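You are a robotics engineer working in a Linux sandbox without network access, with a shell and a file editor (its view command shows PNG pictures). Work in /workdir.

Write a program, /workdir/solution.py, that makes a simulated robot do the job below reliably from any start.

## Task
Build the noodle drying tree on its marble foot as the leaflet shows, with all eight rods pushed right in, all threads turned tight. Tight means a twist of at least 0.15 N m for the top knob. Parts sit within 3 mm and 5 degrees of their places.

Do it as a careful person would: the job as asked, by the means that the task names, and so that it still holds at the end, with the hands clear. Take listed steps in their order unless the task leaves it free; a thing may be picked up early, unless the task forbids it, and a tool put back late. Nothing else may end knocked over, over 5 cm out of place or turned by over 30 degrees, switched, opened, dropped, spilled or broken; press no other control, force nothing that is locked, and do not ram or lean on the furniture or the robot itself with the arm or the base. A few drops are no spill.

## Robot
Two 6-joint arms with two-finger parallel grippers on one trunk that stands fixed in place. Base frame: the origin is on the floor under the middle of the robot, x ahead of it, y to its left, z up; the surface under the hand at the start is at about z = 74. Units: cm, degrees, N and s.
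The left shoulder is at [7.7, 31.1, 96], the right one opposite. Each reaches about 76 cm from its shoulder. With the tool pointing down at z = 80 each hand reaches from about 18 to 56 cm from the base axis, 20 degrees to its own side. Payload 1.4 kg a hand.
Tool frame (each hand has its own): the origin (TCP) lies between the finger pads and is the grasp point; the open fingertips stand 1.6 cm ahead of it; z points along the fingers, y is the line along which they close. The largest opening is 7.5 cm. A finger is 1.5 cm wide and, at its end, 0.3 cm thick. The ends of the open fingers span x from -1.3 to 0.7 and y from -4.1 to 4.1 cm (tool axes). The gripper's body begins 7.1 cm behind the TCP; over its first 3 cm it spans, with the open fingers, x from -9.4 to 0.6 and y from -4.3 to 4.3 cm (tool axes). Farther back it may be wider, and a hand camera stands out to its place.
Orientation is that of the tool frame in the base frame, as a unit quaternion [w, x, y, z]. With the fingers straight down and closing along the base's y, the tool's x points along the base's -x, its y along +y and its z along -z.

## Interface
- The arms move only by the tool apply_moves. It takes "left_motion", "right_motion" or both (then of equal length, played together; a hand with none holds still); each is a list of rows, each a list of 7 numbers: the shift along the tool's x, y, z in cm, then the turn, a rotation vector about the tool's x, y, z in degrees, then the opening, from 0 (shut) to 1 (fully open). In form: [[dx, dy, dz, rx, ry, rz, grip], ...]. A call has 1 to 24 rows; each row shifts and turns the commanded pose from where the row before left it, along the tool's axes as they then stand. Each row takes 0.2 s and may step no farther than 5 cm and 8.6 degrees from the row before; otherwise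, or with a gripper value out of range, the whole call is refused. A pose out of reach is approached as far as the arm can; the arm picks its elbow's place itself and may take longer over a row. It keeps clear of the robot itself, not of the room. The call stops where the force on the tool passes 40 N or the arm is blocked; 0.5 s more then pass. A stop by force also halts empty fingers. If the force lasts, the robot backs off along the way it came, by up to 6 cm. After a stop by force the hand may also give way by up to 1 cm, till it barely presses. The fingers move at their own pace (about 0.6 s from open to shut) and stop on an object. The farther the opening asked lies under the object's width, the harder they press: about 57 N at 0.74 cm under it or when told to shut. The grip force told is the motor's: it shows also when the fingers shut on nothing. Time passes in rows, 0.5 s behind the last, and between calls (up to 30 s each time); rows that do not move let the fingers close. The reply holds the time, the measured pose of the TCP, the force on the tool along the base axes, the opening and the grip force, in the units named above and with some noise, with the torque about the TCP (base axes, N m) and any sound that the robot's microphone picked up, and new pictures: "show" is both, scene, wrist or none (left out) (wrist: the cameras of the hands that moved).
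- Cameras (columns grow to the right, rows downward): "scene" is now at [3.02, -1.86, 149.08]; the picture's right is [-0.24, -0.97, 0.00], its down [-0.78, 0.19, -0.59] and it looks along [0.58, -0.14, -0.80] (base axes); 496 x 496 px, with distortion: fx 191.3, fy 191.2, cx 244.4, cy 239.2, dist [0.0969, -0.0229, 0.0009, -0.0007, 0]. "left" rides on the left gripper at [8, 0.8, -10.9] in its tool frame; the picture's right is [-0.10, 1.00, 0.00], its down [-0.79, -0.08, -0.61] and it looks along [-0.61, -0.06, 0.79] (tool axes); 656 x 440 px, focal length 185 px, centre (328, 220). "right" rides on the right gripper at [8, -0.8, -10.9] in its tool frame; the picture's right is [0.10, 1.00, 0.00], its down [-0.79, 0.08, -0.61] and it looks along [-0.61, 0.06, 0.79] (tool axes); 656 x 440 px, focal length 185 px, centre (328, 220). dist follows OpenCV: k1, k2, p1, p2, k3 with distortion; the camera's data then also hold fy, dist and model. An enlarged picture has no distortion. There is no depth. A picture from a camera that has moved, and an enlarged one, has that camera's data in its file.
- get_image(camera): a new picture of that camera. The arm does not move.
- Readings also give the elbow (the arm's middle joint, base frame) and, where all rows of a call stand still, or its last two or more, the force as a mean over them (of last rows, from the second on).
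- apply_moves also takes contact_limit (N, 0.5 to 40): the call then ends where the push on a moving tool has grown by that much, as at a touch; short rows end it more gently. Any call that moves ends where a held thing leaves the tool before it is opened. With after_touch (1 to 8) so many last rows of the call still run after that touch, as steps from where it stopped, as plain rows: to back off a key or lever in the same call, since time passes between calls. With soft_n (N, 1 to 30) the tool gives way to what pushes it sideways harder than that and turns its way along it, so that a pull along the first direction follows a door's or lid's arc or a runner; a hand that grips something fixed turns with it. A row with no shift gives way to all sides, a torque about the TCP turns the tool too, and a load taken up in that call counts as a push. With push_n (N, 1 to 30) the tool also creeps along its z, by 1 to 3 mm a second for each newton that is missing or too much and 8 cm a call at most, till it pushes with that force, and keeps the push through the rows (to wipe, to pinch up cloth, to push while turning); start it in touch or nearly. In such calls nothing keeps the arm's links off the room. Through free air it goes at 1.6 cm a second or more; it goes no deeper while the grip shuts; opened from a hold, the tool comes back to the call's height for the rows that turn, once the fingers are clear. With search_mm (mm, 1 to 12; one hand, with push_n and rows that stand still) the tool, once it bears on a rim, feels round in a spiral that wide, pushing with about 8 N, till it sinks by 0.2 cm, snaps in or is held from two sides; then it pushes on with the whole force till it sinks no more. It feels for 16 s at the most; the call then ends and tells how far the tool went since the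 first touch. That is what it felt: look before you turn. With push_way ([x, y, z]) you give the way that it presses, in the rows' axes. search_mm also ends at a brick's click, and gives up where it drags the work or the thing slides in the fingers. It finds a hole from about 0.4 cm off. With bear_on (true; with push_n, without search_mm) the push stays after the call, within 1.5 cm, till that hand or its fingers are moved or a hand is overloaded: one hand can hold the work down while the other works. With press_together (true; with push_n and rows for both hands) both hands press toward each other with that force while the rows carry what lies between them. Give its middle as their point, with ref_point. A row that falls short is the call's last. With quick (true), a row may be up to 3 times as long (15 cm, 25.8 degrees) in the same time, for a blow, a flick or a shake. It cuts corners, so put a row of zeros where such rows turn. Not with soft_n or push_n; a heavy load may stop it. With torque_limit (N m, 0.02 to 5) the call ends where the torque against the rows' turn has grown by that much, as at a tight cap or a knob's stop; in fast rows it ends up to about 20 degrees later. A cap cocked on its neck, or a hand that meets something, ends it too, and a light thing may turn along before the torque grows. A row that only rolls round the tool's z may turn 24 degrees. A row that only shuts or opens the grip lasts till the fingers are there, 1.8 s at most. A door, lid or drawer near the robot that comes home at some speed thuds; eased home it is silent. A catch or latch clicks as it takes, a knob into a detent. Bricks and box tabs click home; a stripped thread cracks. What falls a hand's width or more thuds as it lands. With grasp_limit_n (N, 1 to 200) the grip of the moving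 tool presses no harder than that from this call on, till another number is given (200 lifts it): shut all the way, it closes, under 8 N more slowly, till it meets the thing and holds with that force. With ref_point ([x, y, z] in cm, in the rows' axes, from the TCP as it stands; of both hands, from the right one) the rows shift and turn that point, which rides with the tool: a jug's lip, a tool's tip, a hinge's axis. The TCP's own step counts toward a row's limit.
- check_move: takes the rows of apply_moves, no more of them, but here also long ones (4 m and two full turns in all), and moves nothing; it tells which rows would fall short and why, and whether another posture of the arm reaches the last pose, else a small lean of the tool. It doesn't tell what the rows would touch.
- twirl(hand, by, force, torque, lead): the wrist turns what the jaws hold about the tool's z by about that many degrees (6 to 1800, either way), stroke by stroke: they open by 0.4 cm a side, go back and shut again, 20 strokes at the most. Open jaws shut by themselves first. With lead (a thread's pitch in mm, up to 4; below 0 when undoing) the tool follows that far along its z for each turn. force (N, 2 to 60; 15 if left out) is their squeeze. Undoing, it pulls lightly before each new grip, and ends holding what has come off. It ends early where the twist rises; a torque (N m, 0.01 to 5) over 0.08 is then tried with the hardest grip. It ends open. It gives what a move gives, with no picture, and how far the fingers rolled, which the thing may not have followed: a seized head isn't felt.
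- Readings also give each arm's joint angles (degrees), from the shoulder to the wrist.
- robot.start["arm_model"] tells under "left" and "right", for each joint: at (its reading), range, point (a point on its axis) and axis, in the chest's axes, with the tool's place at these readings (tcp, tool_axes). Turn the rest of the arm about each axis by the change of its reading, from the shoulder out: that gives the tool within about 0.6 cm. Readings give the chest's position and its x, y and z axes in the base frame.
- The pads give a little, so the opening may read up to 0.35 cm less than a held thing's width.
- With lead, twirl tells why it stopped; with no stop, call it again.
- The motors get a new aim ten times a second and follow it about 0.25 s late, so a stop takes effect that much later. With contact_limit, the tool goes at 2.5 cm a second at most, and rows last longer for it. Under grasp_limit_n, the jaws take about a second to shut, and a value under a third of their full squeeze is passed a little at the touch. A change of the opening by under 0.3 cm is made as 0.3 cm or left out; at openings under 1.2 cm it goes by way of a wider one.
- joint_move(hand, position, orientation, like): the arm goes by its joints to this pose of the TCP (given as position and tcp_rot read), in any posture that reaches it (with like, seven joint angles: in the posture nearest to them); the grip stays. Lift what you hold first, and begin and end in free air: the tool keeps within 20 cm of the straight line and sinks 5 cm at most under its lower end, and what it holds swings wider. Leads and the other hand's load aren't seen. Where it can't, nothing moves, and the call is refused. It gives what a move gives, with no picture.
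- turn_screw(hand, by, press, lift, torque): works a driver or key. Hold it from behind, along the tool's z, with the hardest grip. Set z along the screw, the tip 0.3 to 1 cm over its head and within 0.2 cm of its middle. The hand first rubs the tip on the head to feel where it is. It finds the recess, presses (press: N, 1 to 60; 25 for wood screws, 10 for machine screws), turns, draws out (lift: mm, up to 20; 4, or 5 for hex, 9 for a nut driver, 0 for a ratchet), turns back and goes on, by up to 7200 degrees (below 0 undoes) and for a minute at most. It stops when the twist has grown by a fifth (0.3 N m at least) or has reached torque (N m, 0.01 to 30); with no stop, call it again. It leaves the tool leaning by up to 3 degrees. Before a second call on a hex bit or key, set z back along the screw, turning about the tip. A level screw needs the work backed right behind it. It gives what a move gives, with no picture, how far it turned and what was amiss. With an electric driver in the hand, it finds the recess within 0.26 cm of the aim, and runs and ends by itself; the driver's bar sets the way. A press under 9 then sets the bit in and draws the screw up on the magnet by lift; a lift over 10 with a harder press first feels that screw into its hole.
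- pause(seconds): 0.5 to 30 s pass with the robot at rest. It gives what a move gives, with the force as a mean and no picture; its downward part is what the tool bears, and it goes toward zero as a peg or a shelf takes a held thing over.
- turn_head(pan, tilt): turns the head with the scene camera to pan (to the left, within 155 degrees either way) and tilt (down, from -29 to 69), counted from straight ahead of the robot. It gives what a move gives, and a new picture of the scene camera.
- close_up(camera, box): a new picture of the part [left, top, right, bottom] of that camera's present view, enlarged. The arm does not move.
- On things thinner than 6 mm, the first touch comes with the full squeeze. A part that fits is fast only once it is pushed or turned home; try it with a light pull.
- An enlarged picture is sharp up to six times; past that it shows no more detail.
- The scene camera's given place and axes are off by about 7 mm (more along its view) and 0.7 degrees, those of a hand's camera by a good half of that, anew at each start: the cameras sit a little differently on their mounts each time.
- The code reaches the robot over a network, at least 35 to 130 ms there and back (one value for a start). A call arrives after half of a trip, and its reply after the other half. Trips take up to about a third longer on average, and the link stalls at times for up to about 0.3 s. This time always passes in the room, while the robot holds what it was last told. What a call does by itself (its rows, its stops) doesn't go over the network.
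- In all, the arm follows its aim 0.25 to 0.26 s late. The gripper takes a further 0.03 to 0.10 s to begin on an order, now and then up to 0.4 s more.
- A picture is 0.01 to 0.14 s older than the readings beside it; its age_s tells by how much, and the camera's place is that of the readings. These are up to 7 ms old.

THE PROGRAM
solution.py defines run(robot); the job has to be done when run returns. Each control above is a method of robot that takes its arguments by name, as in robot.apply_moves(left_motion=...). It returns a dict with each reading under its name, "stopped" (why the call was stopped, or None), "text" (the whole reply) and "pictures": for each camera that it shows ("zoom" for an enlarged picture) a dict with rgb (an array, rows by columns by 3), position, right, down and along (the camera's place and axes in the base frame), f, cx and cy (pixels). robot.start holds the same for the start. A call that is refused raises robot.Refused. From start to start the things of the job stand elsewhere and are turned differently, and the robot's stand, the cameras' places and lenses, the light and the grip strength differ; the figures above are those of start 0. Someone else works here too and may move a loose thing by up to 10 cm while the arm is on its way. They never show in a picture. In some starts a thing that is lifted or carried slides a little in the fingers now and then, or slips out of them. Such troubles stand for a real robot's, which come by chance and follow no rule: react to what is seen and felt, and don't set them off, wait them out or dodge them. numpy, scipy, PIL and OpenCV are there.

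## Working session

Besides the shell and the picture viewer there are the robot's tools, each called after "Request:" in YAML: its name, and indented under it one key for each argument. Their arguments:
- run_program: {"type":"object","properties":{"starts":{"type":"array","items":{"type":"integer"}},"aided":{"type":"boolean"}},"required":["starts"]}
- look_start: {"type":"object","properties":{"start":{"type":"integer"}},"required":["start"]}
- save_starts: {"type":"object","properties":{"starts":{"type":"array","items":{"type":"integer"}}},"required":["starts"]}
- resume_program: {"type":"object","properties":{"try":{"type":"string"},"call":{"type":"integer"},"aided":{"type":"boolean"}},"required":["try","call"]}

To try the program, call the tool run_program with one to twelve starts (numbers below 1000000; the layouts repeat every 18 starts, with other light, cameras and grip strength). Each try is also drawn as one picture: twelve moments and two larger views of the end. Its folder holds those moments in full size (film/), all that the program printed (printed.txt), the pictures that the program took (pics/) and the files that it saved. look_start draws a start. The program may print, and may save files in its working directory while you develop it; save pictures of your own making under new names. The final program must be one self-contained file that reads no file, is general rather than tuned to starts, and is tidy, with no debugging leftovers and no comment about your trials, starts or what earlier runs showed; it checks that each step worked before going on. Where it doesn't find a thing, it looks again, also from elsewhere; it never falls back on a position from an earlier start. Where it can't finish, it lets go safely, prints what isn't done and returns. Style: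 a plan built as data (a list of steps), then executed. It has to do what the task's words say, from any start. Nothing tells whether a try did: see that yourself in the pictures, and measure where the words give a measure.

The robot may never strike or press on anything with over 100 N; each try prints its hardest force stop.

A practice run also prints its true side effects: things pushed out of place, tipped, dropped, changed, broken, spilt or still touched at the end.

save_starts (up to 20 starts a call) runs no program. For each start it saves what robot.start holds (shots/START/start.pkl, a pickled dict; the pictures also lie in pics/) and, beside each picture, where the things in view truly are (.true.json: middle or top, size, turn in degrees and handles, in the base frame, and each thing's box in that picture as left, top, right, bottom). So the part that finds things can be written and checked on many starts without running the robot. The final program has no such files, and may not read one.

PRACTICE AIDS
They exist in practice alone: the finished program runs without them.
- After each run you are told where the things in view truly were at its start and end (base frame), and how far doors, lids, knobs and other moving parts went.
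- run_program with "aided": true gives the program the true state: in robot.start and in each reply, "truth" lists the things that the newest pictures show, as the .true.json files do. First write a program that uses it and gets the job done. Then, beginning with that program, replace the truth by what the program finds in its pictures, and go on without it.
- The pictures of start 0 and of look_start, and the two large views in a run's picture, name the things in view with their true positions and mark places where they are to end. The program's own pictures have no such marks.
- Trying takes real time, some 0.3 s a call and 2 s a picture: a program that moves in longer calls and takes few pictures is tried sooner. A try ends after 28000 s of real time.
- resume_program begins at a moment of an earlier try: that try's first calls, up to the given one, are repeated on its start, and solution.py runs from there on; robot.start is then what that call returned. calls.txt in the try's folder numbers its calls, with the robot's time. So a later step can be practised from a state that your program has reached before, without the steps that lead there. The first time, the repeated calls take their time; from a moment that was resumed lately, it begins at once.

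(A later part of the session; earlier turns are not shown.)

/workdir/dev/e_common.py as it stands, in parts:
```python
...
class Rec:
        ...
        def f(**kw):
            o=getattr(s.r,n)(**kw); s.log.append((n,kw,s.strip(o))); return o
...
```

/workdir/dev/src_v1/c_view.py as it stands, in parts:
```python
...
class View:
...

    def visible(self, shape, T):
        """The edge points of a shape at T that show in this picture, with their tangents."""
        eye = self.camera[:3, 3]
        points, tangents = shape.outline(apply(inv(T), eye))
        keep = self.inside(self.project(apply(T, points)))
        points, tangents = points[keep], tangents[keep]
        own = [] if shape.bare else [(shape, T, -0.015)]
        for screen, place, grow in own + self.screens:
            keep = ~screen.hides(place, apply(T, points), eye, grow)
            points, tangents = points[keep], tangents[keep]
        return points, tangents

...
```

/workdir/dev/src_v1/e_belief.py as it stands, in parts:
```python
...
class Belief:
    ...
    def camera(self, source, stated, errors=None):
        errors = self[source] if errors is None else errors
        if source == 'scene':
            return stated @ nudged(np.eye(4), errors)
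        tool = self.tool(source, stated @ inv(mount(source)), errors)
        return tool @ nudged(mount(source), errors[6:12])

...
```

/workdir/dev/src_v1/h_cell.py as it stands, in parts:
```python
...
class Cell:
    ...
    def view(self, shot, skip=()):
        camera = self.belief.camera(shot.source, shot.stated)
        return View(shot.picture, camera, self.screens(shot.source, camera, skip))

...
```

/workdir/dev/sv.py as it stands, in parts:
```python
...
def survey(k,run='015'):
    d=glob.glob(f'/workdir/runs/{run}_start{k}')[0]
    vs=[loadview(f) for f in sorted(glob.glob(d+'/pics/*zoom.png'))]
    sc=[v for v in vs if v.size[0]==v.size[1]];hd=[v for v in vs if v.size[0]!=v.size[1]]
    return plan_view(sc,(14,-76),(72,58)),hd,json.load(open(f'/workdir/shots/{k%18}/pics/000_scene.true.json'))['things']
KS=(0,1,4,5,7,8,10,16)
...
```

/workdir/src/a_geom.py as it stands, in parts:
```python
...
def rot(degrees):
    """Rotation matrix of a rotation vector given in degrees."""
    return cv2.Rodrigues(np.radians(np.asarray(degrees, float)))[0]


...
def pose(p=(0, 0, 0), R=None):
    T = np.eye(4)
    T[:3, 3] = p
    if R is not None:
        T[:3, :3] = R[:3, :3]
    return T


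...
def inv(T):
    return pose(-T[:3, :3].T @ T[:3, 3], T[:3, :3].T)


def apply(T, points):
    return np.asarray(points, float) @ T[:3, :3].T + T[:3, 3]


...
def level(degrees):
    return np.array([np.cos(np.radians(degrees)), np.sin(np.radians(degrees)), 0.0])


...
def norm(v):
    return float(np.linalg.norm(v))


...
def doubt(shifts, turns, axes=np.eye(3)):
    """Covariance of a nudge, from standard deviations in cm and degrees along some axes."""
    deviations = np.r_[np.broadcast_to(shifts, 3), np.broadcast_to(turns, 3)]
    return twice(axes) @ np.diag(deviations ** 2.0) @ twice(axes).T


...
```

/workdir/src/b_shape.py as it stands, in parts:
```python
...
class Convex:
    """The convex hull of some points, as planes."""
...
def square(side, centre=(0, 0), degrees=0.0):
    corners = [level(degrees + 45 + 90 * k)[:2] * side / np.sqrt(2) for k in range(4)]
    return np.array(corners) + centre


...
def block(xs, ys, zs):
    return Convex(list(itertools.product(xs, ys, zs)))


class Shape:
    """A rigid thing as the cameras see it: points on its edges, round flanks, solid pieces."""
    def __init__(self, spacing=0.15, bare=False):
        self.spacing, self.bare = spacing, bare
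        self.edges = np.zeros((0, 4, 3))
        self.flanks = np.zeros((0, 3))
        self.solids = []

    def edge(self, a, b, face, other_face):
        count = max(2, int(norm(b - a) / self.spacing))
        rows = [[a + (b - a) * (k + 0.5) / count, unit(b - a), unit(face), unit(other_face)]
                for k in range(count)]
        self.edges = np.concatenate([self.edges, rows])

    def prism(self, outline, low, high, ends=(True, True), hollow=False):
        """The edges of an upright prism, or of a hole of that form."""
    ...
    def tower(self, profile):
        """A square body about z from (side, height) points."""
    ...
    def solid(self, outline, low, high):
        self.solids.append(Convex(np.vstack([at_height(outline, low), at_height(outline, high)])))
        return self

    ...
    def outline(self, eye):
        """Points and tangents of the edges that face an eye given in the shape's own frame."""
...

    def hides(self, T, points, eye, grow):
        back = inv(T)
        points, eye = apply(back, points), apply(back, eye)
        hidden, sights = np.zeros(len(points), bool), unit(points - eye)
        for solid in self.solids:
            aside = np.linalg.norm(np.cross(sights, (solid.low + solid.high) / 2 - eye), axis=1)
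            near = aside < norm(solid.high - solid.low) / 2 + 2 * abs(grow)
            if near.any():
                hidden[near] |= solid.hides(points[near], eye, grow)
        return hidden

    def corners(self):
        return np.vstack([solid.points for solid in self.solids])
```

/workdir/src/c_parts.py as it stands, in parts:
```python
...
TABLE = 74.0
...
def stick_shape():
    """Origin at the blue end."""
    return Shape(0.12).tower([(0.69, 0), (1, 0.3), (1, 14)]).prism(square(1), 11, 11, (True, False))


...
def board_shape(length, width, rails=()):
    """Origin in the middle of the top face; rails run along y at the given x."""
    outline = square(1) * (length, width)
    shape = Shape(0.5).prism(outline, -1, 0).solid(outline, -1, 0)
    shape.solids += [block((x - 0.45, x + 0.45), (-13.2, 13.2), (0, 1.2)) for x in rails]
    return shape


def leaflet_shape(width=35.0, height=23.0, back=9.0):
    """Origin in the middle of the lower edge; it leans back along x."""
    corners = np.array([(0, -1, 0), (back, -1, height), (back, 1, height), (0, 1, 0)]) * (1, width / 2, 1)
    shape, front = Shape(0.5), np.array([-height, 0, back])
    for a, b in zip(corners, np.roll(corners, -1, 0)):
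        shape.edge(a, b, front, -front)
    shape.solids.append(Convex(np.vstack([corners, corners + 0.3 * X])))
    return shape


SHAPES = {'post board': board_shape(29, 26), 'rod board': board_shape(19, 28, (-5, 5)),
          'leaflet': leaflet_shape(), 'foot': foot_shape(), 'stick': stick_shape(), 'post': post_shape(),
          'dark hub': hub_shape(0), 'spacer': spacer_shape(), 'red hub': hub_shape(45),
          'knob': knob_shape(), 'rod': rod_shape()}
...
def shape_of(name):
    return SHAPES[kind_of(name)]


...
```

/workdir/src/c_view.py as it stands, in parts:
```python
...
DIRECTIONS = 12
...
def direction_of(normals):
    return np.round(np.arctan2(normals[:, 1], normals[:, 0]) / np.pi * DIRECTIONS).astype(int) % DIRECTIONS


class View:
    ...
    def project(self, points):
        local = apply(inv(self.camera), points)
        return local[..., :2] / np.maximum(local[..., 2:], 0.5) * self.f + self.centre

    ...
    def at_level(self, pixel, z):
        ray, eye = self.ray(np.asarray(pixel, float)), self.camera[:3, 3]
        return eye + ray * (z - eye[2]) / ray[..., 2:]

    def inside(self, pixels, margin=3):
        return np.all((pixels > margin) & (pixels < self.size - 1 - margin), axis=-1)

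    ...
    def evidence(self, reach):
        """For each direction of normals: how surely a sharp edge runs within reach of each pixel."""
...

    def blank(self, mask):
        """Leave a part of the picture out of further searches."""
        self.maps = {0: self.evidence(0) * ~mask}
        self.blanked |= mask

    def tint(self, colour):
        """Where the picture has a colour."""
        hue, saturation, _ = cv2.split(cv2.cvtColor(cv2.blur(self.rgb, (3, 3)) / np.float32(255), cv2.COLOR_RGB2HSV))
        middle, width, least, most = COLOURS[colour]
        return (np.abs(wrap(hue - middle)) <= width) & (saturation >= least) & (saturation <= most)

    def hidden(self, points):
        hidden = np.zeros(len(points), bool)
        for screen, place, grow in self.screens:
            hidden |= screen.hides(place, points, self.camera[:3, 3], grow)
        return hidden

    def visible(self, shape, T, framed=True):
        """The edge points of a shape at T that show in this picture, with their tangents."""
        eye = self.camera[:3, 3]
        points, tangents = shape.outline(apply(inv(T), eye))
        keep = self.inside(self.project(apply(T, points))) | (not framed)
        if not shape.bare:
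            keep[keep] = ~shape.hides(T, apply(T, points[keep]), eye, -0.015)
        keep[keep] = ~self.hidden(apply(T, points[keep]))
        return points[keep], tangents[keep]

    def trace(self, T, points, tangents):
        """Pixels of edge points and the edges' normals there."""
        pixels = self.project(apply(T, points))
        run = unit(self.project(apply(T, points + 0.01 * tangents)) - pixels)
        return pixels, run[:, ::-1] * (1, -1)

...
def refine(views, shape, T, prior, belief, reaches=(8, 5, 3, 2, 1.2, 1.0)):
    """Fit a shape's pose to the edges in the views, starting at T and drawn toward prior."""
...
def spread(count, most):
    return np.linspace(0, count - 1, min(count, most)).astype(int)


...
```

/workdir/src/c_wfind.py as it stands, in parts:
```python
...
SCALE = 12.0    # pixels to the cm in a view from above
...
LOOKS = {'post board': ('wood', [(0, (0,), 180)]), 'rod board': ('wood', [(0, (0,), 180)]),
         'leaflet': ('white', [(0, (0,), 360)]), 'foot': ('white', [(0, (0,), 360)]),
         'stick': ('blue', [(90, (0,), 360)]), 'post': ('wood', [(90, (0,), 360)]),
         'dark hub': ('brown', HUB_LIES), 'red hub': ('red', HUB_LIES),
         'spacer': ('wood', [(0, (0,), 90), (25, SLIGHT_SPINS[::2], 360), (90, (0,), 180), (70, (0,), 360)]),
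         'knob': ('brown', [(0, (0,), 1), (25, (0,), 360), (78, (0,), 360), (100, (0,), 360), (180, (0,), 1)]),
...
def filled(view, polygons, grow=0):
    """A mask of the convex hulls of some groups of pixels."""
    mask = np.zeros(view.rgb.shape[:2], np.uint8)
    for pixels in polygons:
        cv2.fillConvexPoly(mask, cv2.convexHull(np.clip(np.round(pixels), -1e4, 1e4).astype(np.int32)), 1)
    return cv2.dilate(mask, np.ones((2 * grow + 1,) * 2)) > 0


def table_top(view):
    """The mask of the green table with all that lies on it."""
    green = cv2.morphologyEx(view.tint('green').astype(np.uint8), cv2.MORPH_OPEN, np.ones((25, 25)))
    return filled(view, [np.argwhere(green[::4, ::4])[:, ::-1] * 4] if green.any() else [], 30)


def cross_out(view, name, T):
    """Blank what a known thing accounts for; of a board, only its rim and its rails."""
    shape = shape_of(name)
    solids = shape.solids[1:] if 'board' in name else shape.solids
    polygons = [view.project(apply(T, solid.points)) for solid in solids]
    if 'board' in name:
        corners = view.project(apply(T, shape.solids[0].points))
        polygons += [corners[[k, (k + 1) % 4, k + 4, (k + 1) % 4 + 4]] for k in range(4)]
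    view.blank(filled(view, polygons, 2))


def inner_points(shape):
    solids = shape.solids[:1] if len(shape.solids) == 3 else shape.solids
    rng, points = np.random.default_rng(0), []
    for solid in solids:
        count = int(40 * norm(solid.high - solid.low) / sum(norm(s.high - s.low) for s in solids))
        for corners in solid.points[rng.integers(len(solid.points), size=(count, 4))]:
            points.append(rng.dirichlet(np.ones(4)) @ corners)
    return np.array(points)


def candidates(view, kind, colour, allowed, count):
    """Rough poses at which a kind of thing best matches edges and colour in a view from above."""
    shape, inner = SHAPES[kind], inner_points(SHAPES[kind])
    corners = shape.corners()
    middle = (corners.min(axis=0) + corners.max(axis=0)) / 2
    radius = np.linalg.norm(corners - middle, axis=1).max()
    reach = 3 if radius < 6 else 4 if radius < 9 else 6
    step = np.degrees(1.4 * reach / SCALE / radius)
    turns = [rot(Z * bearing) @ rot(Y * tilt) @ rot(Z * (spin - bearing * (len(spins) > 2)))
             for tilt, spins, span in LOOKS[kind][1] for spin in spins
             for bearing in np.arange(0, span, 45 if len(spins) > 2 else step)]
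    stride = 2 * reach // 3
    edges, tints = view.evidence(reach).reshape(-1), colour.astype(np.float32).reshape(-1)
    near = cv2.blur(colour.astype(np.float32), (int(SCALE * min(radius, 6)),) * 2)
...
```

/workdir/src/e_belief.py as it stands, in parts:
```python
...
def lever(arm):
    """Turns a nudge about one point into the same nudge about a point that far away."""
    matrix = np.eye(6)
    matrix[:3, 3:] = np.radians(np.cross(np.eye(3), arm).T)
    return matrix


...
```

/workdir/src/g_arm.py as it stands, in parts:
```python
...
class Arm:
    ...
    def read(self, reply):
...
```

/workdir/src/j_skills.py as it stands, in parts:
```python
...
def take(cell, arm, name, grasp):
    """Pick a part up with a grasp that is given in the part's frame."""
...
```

View /tmp/a.png

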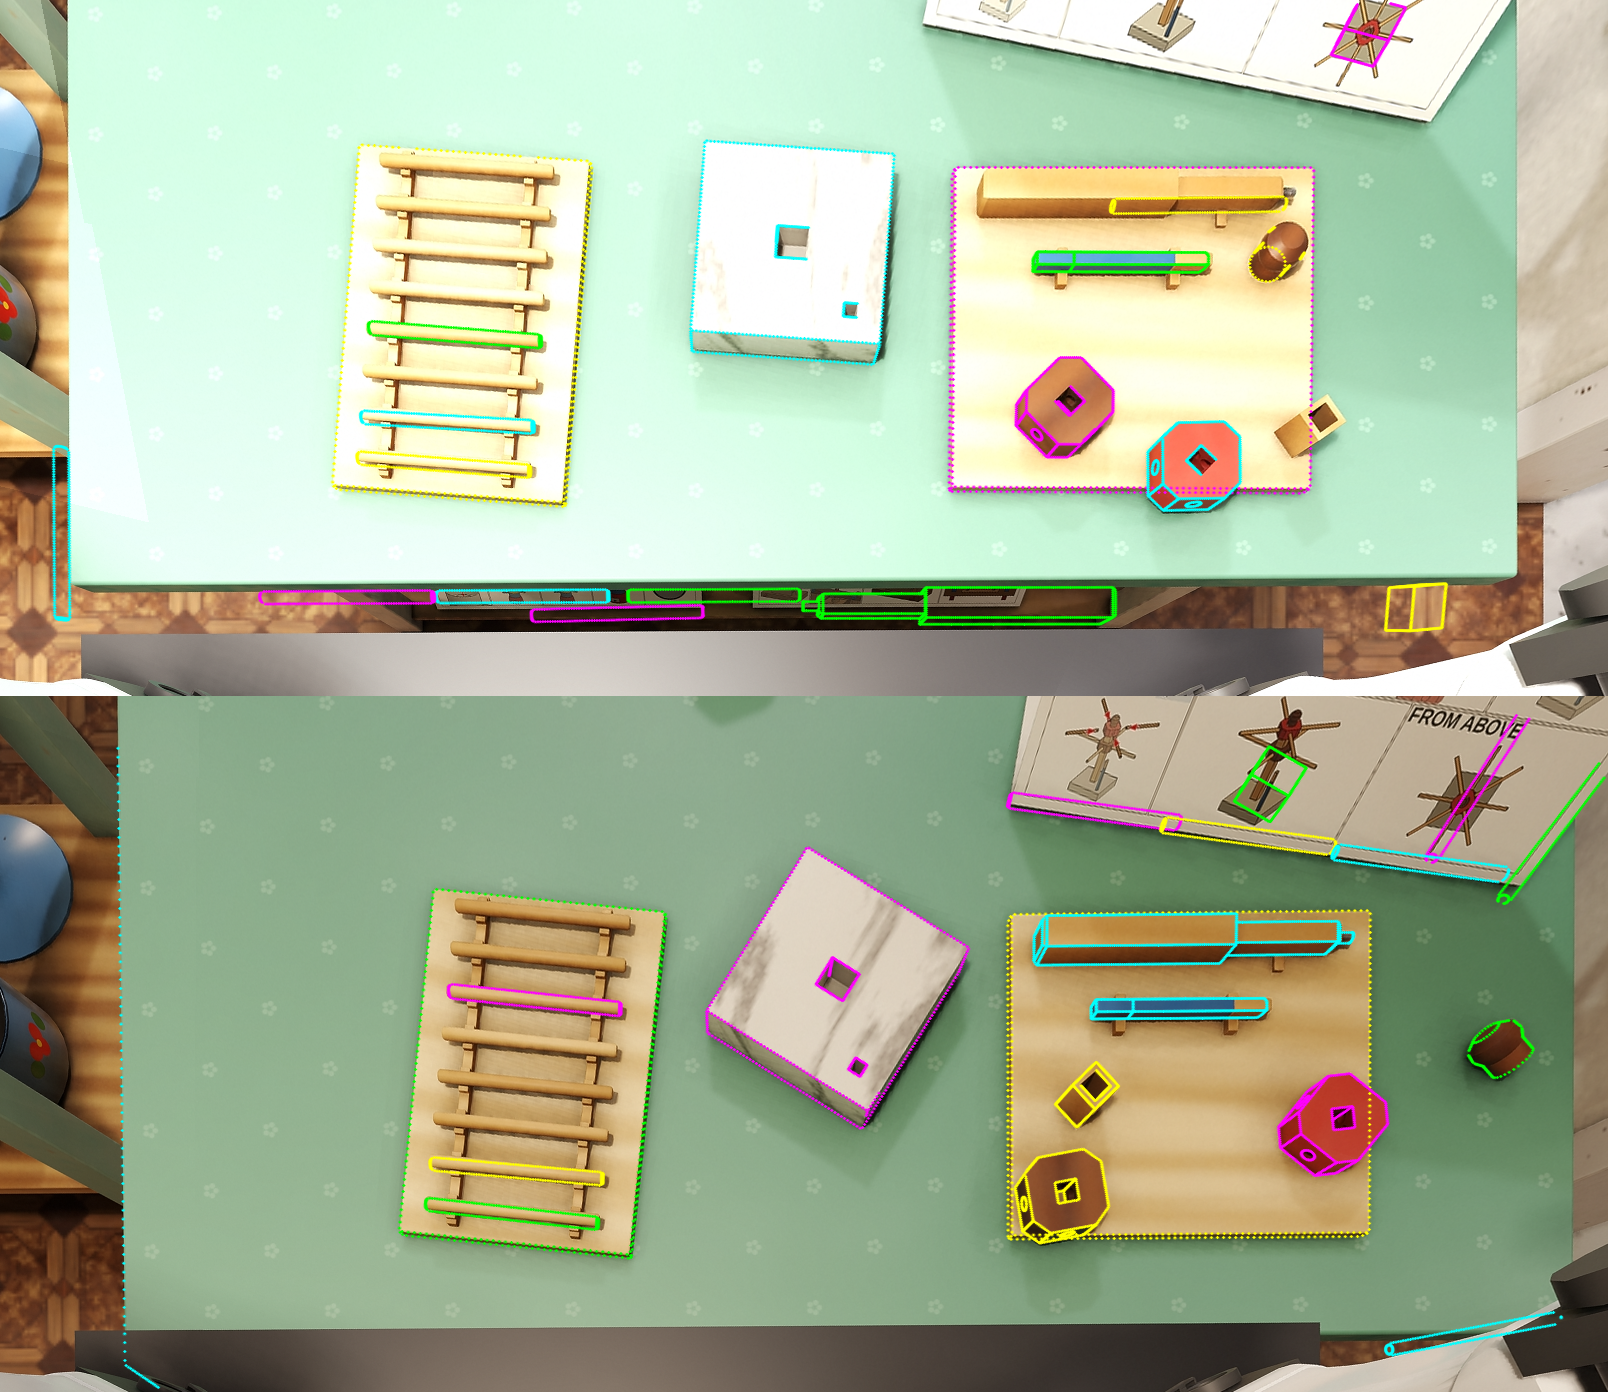

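```bash
cd /workdir; python3 - <<'E'
s=open('src/b_shape.py').read()
s=s.replace("""        self.solids = []

""","""        self.solids, self.core = [], None

""",1)
s=s.replace('''    def corners(self):
        return np.vstack([solid.points for solid in self.solids])
''','''    def corners(self):
        return np.vstack([solid.points for solid in self.solids])

    @functools.cached_property
    def filling(self):
        """Points inside the piece that has the thing's colour."""
        solids, rng = self.core or self.solids, np.random.default_rng(0)
        sizes = np.array([norm(solid.high - solid.low) for solid in solids])
        picks = [solids[k].points for k in rng.choice(len(solids), 50, p=sizes / sizes.sum())]
        return np.array([rng.dirichlet(np.full(len(p), 1.5 / len(p))) @ p * 0.85 + 0.15 * p.mean(axis=0) for p in picks])

    @functools.cached_property
    def middle(self):
        points = np.vstack([solid.points for solid in self.core or self.solids])
        return (points.min(axis=0) + points.max(axis=0)) / 2
''')
open('src/b_shape.py','w').write(s)
s=open('src/c_parts.py').read()
s=s.replace("""    return Shape(0.12).tower([(0.69, 0), (1, 0.3), (1, 14)]).prism(square(1), 11, 11, (True, False))
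""","""    shape = Shape(0.12).tower([(0.69, 0), (1, 0.3), (1, 14)]).prism(square(1), 11, 11, (True, False))
    shape.core = Shape().solid(square(0.8), 0, 11).solids
    return shape
""")
s=s.replace("""    shape.solids += [block((x""","""    shape.core = shape.solids[:1]
    shape.solids += [block((x""")
a=s.index("def leaflet_shape");b=s.index("SHAPES = {")
s=s[:a]+'''def leaflet_shape(width=35.0, back=0.42):
    """Origin in the middle of the lower edge; it leans back along x. Only its lowest strip is drawn."""
    def sheet(height):
        return np.array([(0, -1, 0), (back, -1, 1), (back, 1, 1), (0, 1, 0)]) * (height, width / 2, height)

    shape, front, strip = Shape(0.4), np.array([-1, 0, back]), sheet(5)
    for k in (0, 2, 3):
        shape.edge(strip[k], strip[(k + 1) % 4], front, -front)
    shape.core, shape.solids = ([Convex(np.vstack([sheet(h), sheet(h) + 0.3 * X]))] for h in (5, 25))
    return shape


'''+s[b:]
open('src/c_parts.py','w').write(s)
s=open('src/c_view.py').read()
a=s.index("    def blank(self");b=s.index("    def tint(")
s=s[:a]+'''    def blank(self, mask, directions=None):
        """Leave a part of the picture, or its edges of some directions, out of further searches."""
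        self.maps = {0: self.evidence(0)}
        for k in range(DIRECTIONS) if directions is None else directions:
            self.maps[0][k % DIRECTIONS][mask] = 0.3
        self.blanked |= mask & (directions is None)

'''+s[b:]
open('src/c_view.py','w').write(s)
s=open('src/c_wfind.py').read()
a=s.index("def table_top");
s=s[:a]+'''def table_top(view):
    """The mask of the green table with all that lies on it."""
    green = cv2.morphologyEx(view.tint('green').astype(np.uint8), cv2.MORPH_OPEN, np.ones((25, 25)))
    top = filled(view, [np.argwhere(green[::4, ::4])[:, ::-1] * 4] if green.any() else [])
    return cv2.erode(top.astype(np.uint8), np.ones((9, 9))) > 0


def cross_out(view, name, T):
    """Blank what a known thing accounts for; of a board, only the edges of its rim and rails."""
    polygons = [view.project(apply(T, solid.points)) for solid in shape_of(name).solids]
    if 'board' not in name:
        return view.blank(filled(view, polygons, 2))
    rim = [polygons[0][[k, (k + 1) % 4, k + 4, (k + 1) % 4 + 4]] for k in range(4)]
    for along, strips in ((rim[0], rim[0::2]), (rim[1], rim[1::2] + polygons[1:])):
        k = direction_of(np.array([along[1] - along[0]]))[0] + DIRECTIONS // 2
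        view.blank(filled(view, strips, 3), (k - 1, k, k + 1))


def candidates(view, kind, lie, colour, allowed, count):
    """Rough poses at which a thing, lying in one way, best matches edges and colour from above."""
    shape, (tilt, spins, span) = SHAPES[kind], lie
    corners = shape.corners() - shape.middle
    radius = min(np.linalg.norm(corners, axis=1).max(), 20)
    reach = 3 if radius < 6 else 4 if radius < 9 else 6
    step, stride = np.degrees(1.4 * reach / SCALE / radius), 2 * reach // 3
    if len(spins) > 2:
        turns = [rot(level(way) * tilt) @ rot(Z * spin) for way in range(0, span, 45) for spin in spins]
    else:
        turns = [rot(Z * way) @ rot(Y * tilt) @ rot(Z * spin) for way in np.arange(0, span, step) for spin in spins]
    edges, tints = view.evidence(reach).reshape(-1), colour.astype(np.float32)
    near = cv2.blur(tints, (int(SCALE * min(radius, 6)),) * 2) > (0.08 if kind in ('stick', 'rod') else 0.3)
    spots = np.argwhere((allowed & near)[::stride, ::stride])[:, ::-1] * stride
    tiles = np.unique(spots // (0.25 * view.f), axis=0, return_inverse=True)[1]
    flat, found = np.array([1, view.size[0]]), []
    for here, R in itertools.product([spots[tiles == tile] for tile in np.unique(tiles)], turns):
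        height, centre = TABLE + 0.7 - (corners @ R[2]).min(), here.mean(axis=0)
        height -= 3.5 * (kind == 'never')
        T = pose(view.at_level(centre, height), R) @ pose(-shape.middle)
        fill = np.round(view.project(apply(T, shape.filling)) - centre).astype(int) @ flat
        share = tints.take((here @ flat)[:, None] + fill, mode='clip').mean(axis=1)
        here, share = here[share > 0.45], share[share > 0.45]
        points, tangents = shape.showing(T, view.camera[:3, 3]) if len(here) else ([], [])
        if len(points):
            some = spread(len(points), 70)
            pixels, normals = view.trace(T, points[some], tangents[some])
            rim = np.round(pixels - centre).astype(int) @ flat + direction_of(normals) * tints.size
            scores = edges.take((here @ flat)[:, None] + rim, mode='clip').mean(axis=1) * share ** 0.5
            place = view.at_level(here[scores.argmax()], height)
            found.append((scores.max(), pose(place, R) @ pose(-shape.middle)))
    return [T for _, T in sorted(found, key=lambda f: -f[0])[:count]]


def lying_doubt(kind, T, across, height, tilt, yaw):
    """The doubt about a thing on the table, given for its middle."""
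    carry = lever(-T[:3, :3] @ SHAPES[kind].middle)
    return carry @ doubt((across, across, height), (tilt, tilt, yaw)) @ carry.T


def mark_for(view, shape, T, colour):
    """How well edges and colour bear a pose out, from 0 to 1, and over what length of edges."""
    points, tangents = view.visible(shape, T)
    inner = apply(T, shape.filling)
    inner = view.project(inner[~view.hidden(inner)])
    columns, rows = np.round(inner[view.inside(inner)]).astype(int).T
    if len(points) < 12 or len(rows) < 0.4 * len(shape.filling):
        return 0.0, 0
    pixels, normals = view.trace(T, points, tangents)
    edges = view.evidence(0)[(direction_of(normals), *np.round(pixels).astype(int).T[::-1])]
    return float(edges.mean() * colour[rows, columns].mean() ** 0.5), len(points)


def search(view, kind, allowed):
    """The likeliest pose of a kind of thing in a view from above, and its mark."""
    shape, (tint, lies) = SHAPES[kind], LOOKS[kind]
    colour, found = view.tint(tint) & ~view.blanked, [(-np.inf, 0.0, None)]
    for lie in lies:
        for T in candidates(view, kind, lie, colour, allowed, 8 if len(lies) == 1 else 4):
            belief = np.linalg.inv(lying_doubt(kind, T, 0.4, 0.5, 6.0 if len(lies) > 1 else 1.0, 4))
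            T = refine([view], shape, T, T, belief, (4, 2.5, 1.5, 1)).pose
            mark, length = mark_for(view, shape, T, colour)
            found.append(((mark - 0.3) * length ** 0.5, mark, T))
    return max(found, key=lambda f: f[0])[1:]
'''
s=s.replace("        height -= 3.5 * (kind == 'never')\n","")
open('src/c_wfind.py','w').write(s)
s=open('src/c_view.py').read()
a=s.index("    def visible(self");b=s.index("    def trace")
s=s[:a]+'''    def visible(self, shape, T):
        """The edge points of a shape at T that show in this picture, with their tangents."""
        points, tangents = shape.showing(T, self.camera[:3, 3])
        keep = self.inside(self.project(apply(T, points)))
        keep[keep] = ~self.hidden(apply(T, points[keep]))
        return points[keep], tangents[keep]

'''+s[b:]
open('src/c_view.py','w').write(s)
s=open('src/b_shape.py').read()
s=s.replace("    def hides(self, T,",'''    def showing(self, T, eye):
        """The part of that outline which the shape at T does not hide itself."""
        points, tangents = self.outline(apply(inv(T), eye))
        keep = slice(None) if self.bare else ~self.hides(T, apply(T, points), eye, -0.015)
        return points[keep], tangents[keep]

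    def hides(self, T,''')
open('src/b_shape.py','w').write(s)
E
sed -i 's/(14,-76),(72,58)/(14,-76),(80,58)/' dev/sv.py; python3 dev/t24.py 0 1 4 5 7 16
```

```text
start 0
  leaflet 0.83 t4.8 0 tilt 0/0;  foot 0.93 t4.1 [ 0.4 -0.4  0.7] tilt 1/0;  post board 0.80 t1.1 [ 0.6 -0.4  0.4] tilt 1/0;  rod board 0.84 t1.1 0 tilt 1/0;  stick 0.83 t0.4 [ 1.8 -1.4 -1.1] tilt 90/90;  red hub 0.94 t0.5 [ 0.7 -0.7  0.5] tilt 2/0;  dark hub 0.89 t1.8 [ 0.8 -0.7  0.1] tilt 1/0;  knob 0.90 t0.9 [ 1.5 -1.3 -0.3] tilt 84/0;  post 0.62 t2.4 [ 1.1 -0.6  0.1] tilt 90/90;  rod 0.71 t1.3;  rod 0.71 t1.3;  rod 0.66 t1.3;  rod 0.57 t1.3;  rod 0.57 t1.3;  rod 0.52 t1.3;  rod 0.62 t1.3;  rod 0.60 t1.3;  rod 0.46 t1.3 [21.5 33.4 -1.1] tilt 90/90;  spacer 0.96 t3.5 [ 1.  -1.2 -0. ] tilt 2/0;  spacer 0.82 t3.5 [33.5 -6.4 -0.9] tilt 101/0;
start 1
  leaflet 1.00 t4.0 0 tilt 0/0;  foot 0.88 t3.7 [ 0.4 -0.2  0.8] tilt 1/0;  post board 0.81 t1.7 0 tilt 1/0;  rod board 0.93 t1.8 [ 0.3 -0.2  0.4] tilt 1/0;  stick 0.81 t0.2 [ 1.7 -1.3 -1.1] tilt 90/90;  red hub 0.88 t0.7 [ 0.8 -0.6  0.5] tilt 1/0;  dark hub 0.77 t1.7 [ 0.6 -0.4  0.4] tilt 2/0;  knob 0.81 t1.1 [ 0.8 -0.5  0.9] tilt 79/78;  post 0.68 t3.6 [ 1.1 -0.5  0.2] tilt 89/90;  rod 0.80 t1.9 [ 10.  -45.   -1.3] tilt 90/90;  rod 0.71 t2.0;  rod 0.74 t1.9;  rod 0.64 t1.9;  rod 0.67 t1.9;  rod 0.60 t1.9;  rod 0.72 t1.9;  rod 0.76 t1.9;  rod 0.73 t1.9 [ 18.6 -40.9  -1.2] tilt 90/90;  spacer 0.92 t5.3 [ 1.  -0.5 -0.1] tilt 3/0;  spacer 0.73 t5.4 [ 24.6 -30.9  -0.2] tilt 74/0;
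start 4
  leaflet 0.82 t3.4 0 tilt 0/0;  foot 0.89 t3.1 [-0.3 -1.8  0.2] tilt 0/0;  post board 0.74 t1.6 [-0.3 -1.7 -0.1] tilt 1/0;  rod board 0.98 t1.7 0 tilt 1/0;  stick 0.80 t0.2 [ 0.5 -2.3 -1.1] tilt 90/90;  red hub 0.91 t0.6 [-0.2 -1.8  0. ] tilt 0/0;  dark hub 0.87 t1.4 [-0.2 -1.8  0.2] tilt 2/0;  knob 0.83 t0.8 [-0.4 -1.7  0.5] tilt 78/79;  post 0.70 t3.3 [-0.1 -1.8  0. ] tilt 90/90;  rod 0.82 t1.8 [ 17.1 -84.9  -1.3] tilt 90/90;  rod 0.74 t1.8;  rod 0.79 t1.8;  rod 0.83 t1.8;  rod 0.74 t1.8;  rod 0.70 t1.8;  rod 0.69 t1.8;  rod 0.81 t1.8;  rod 0.80 t1.8 [ 14.8 -47.3  -1.2] tilt 90/90;  spacer 0.92 t5.3 [-0.5 -1.5  0.8] tilt 91/90;  spacer 0.76 t5.2 [ 42.9 -28.1   0.5] tilt 101/90;
start 5
  leaflet 1.00 t3.3 0 tilt 0/0;  foot 0.75 t2.8 [ 0.2 -0.1 -0.3] tilt 1/0;  post board 0.54 t1.4 0 tilt 1/0;  rod board 0.83 t1.4 [-0.  -0.8 -0. ] tilt 2/0;  stick 0.87 t0.2 [ 0.6  0.  -1.3] tilt 90/90;  red hub 0.85 t1.0 [ 0.5  0.3 -0.7] tilt 3/0;  dark hub 0.72 t1.1 [ 0.5  0.2 -0.2] tilt 7/16;  knob 0.73 t0.8 [ 0.5  0.7 -0.2] tilt 105/0;  post 0.70 t2.8 [ 0.   0.5 -0.4] tilt 90/90;  rod 0.82 t1.9;  rod 0.83 t1.9 [ 15.2 -80.8  -1.2] tilt 90/90;  rod 0.69 t1.7;  rod 0.68 t1.7;  rod 0.57 t1.7;  rod 0.70 t1.7;  rod 0.54 t1.7;  rod 0.50 t1.7 [  8.8 -45.1  -1. ] tilt 90/90;  rod 0.60 t1.7 [ 16.9 -74.   -1.2] tilt 90/90;  spacer 0.83 t5.1 [ 0.5  0.5 -0.6] tilt 1/0;  spacer 0.65 t5.0 [34.5 -4.5 -0.8] tilt 99/0;
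start 7
  leaflet 0.94 t3.8 0 tilt 0/0;  foot 0.73 t3.7 [-0.1  1.  -0.1] tilt 2/0;  post board 0.57 t1.6 0 tilt 2/0;  rod board 0.85 t1.6 [-0.3  0.7 -0.2] tilt 2/0;  stick 0.90 t0.3 [ 0.6  1.1 -1.2] tilt 90/90;  red hub 0.94 t0.5 [-0.   1.1  0.6] tilt 23/14;  dark hub 0.86 t2.5 [ 0.6  1.  -1.1] tilt 0/0;  knob 0.81 t1.7 [ 0.3  1.3 -0.5] tilt 75/0;  post 0.69 t3.1 [ 0.2  1.5 -0.5] tilt 91/90;  rod 0.85 t1.8;  rod 0.81 t1.8;  rod 0.78 t1.8 [ 24.4 -41.4  -1.1] tilt 90/90;  rod 0.58 t1.9;  rod 0.56 t2.0;  rod 0.81 t1.9;  rod 0.77 t1.8;  rod 0.80 t1.9;  rod 0.50 t2.0 [  8.2 -44.9  -1.1] tilt 90/90;  spacer 0.84 t5.4 [ 0.4  1.  -0.6] tilt 0/0;  spacer 0.59 t5.4 [ 35.4 -22.7   0.3] tilt 30/0;
start 16
  leaflet 0.95 t2.9 0 tilt 0/0;  foot 0.90 t2.8 [ 1.2 -0.2  0.4] tilt 1/0;  post board 0.80 t1.2 0 tilt 1/0;  rod board 0.95 t1.3 [ 1.5 -0.3  0.3] tilt 1/0;  stick 0.91 t0.3 [ 1.8 -0.8 -1. ] tilt 89/90;  red hub 0.89 t0.6 [ 1.3 -0.4 -0.4] tilt 1/0;  dark hub 0.84 t2.9 [ 1.4 -0.4 -0.3] tilt 2/0;  knob 0.78 t1.8 [ 1.2 -0.1  0.1] tilt 24/0;  post 0.70 t2.6 [ 1.4 -0.5 -0.1] tilt 90/90;  rod 0.68 t1.7;  rod 0.66 t1.7;  rod 0.69 t1.7;  rod 0.65 t1.7;  rod 0.81 t1.7;  rod 0.70 t1.7;  rod 0.63 t1.7;  rod 0.42 t1.7 [ 1.6 -0.5 -1.2] tilt 90/90;  rod 0.49 t1.6 [ 0.3 33.  -1.2] tilt 90/90;  spacer 0.56 t4.9 [ 39.4 -30.    1.7] tilt 28/90;  spacer 0.51 t4.7 [56.3 24.1  1.2] tilt 75/90;
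```

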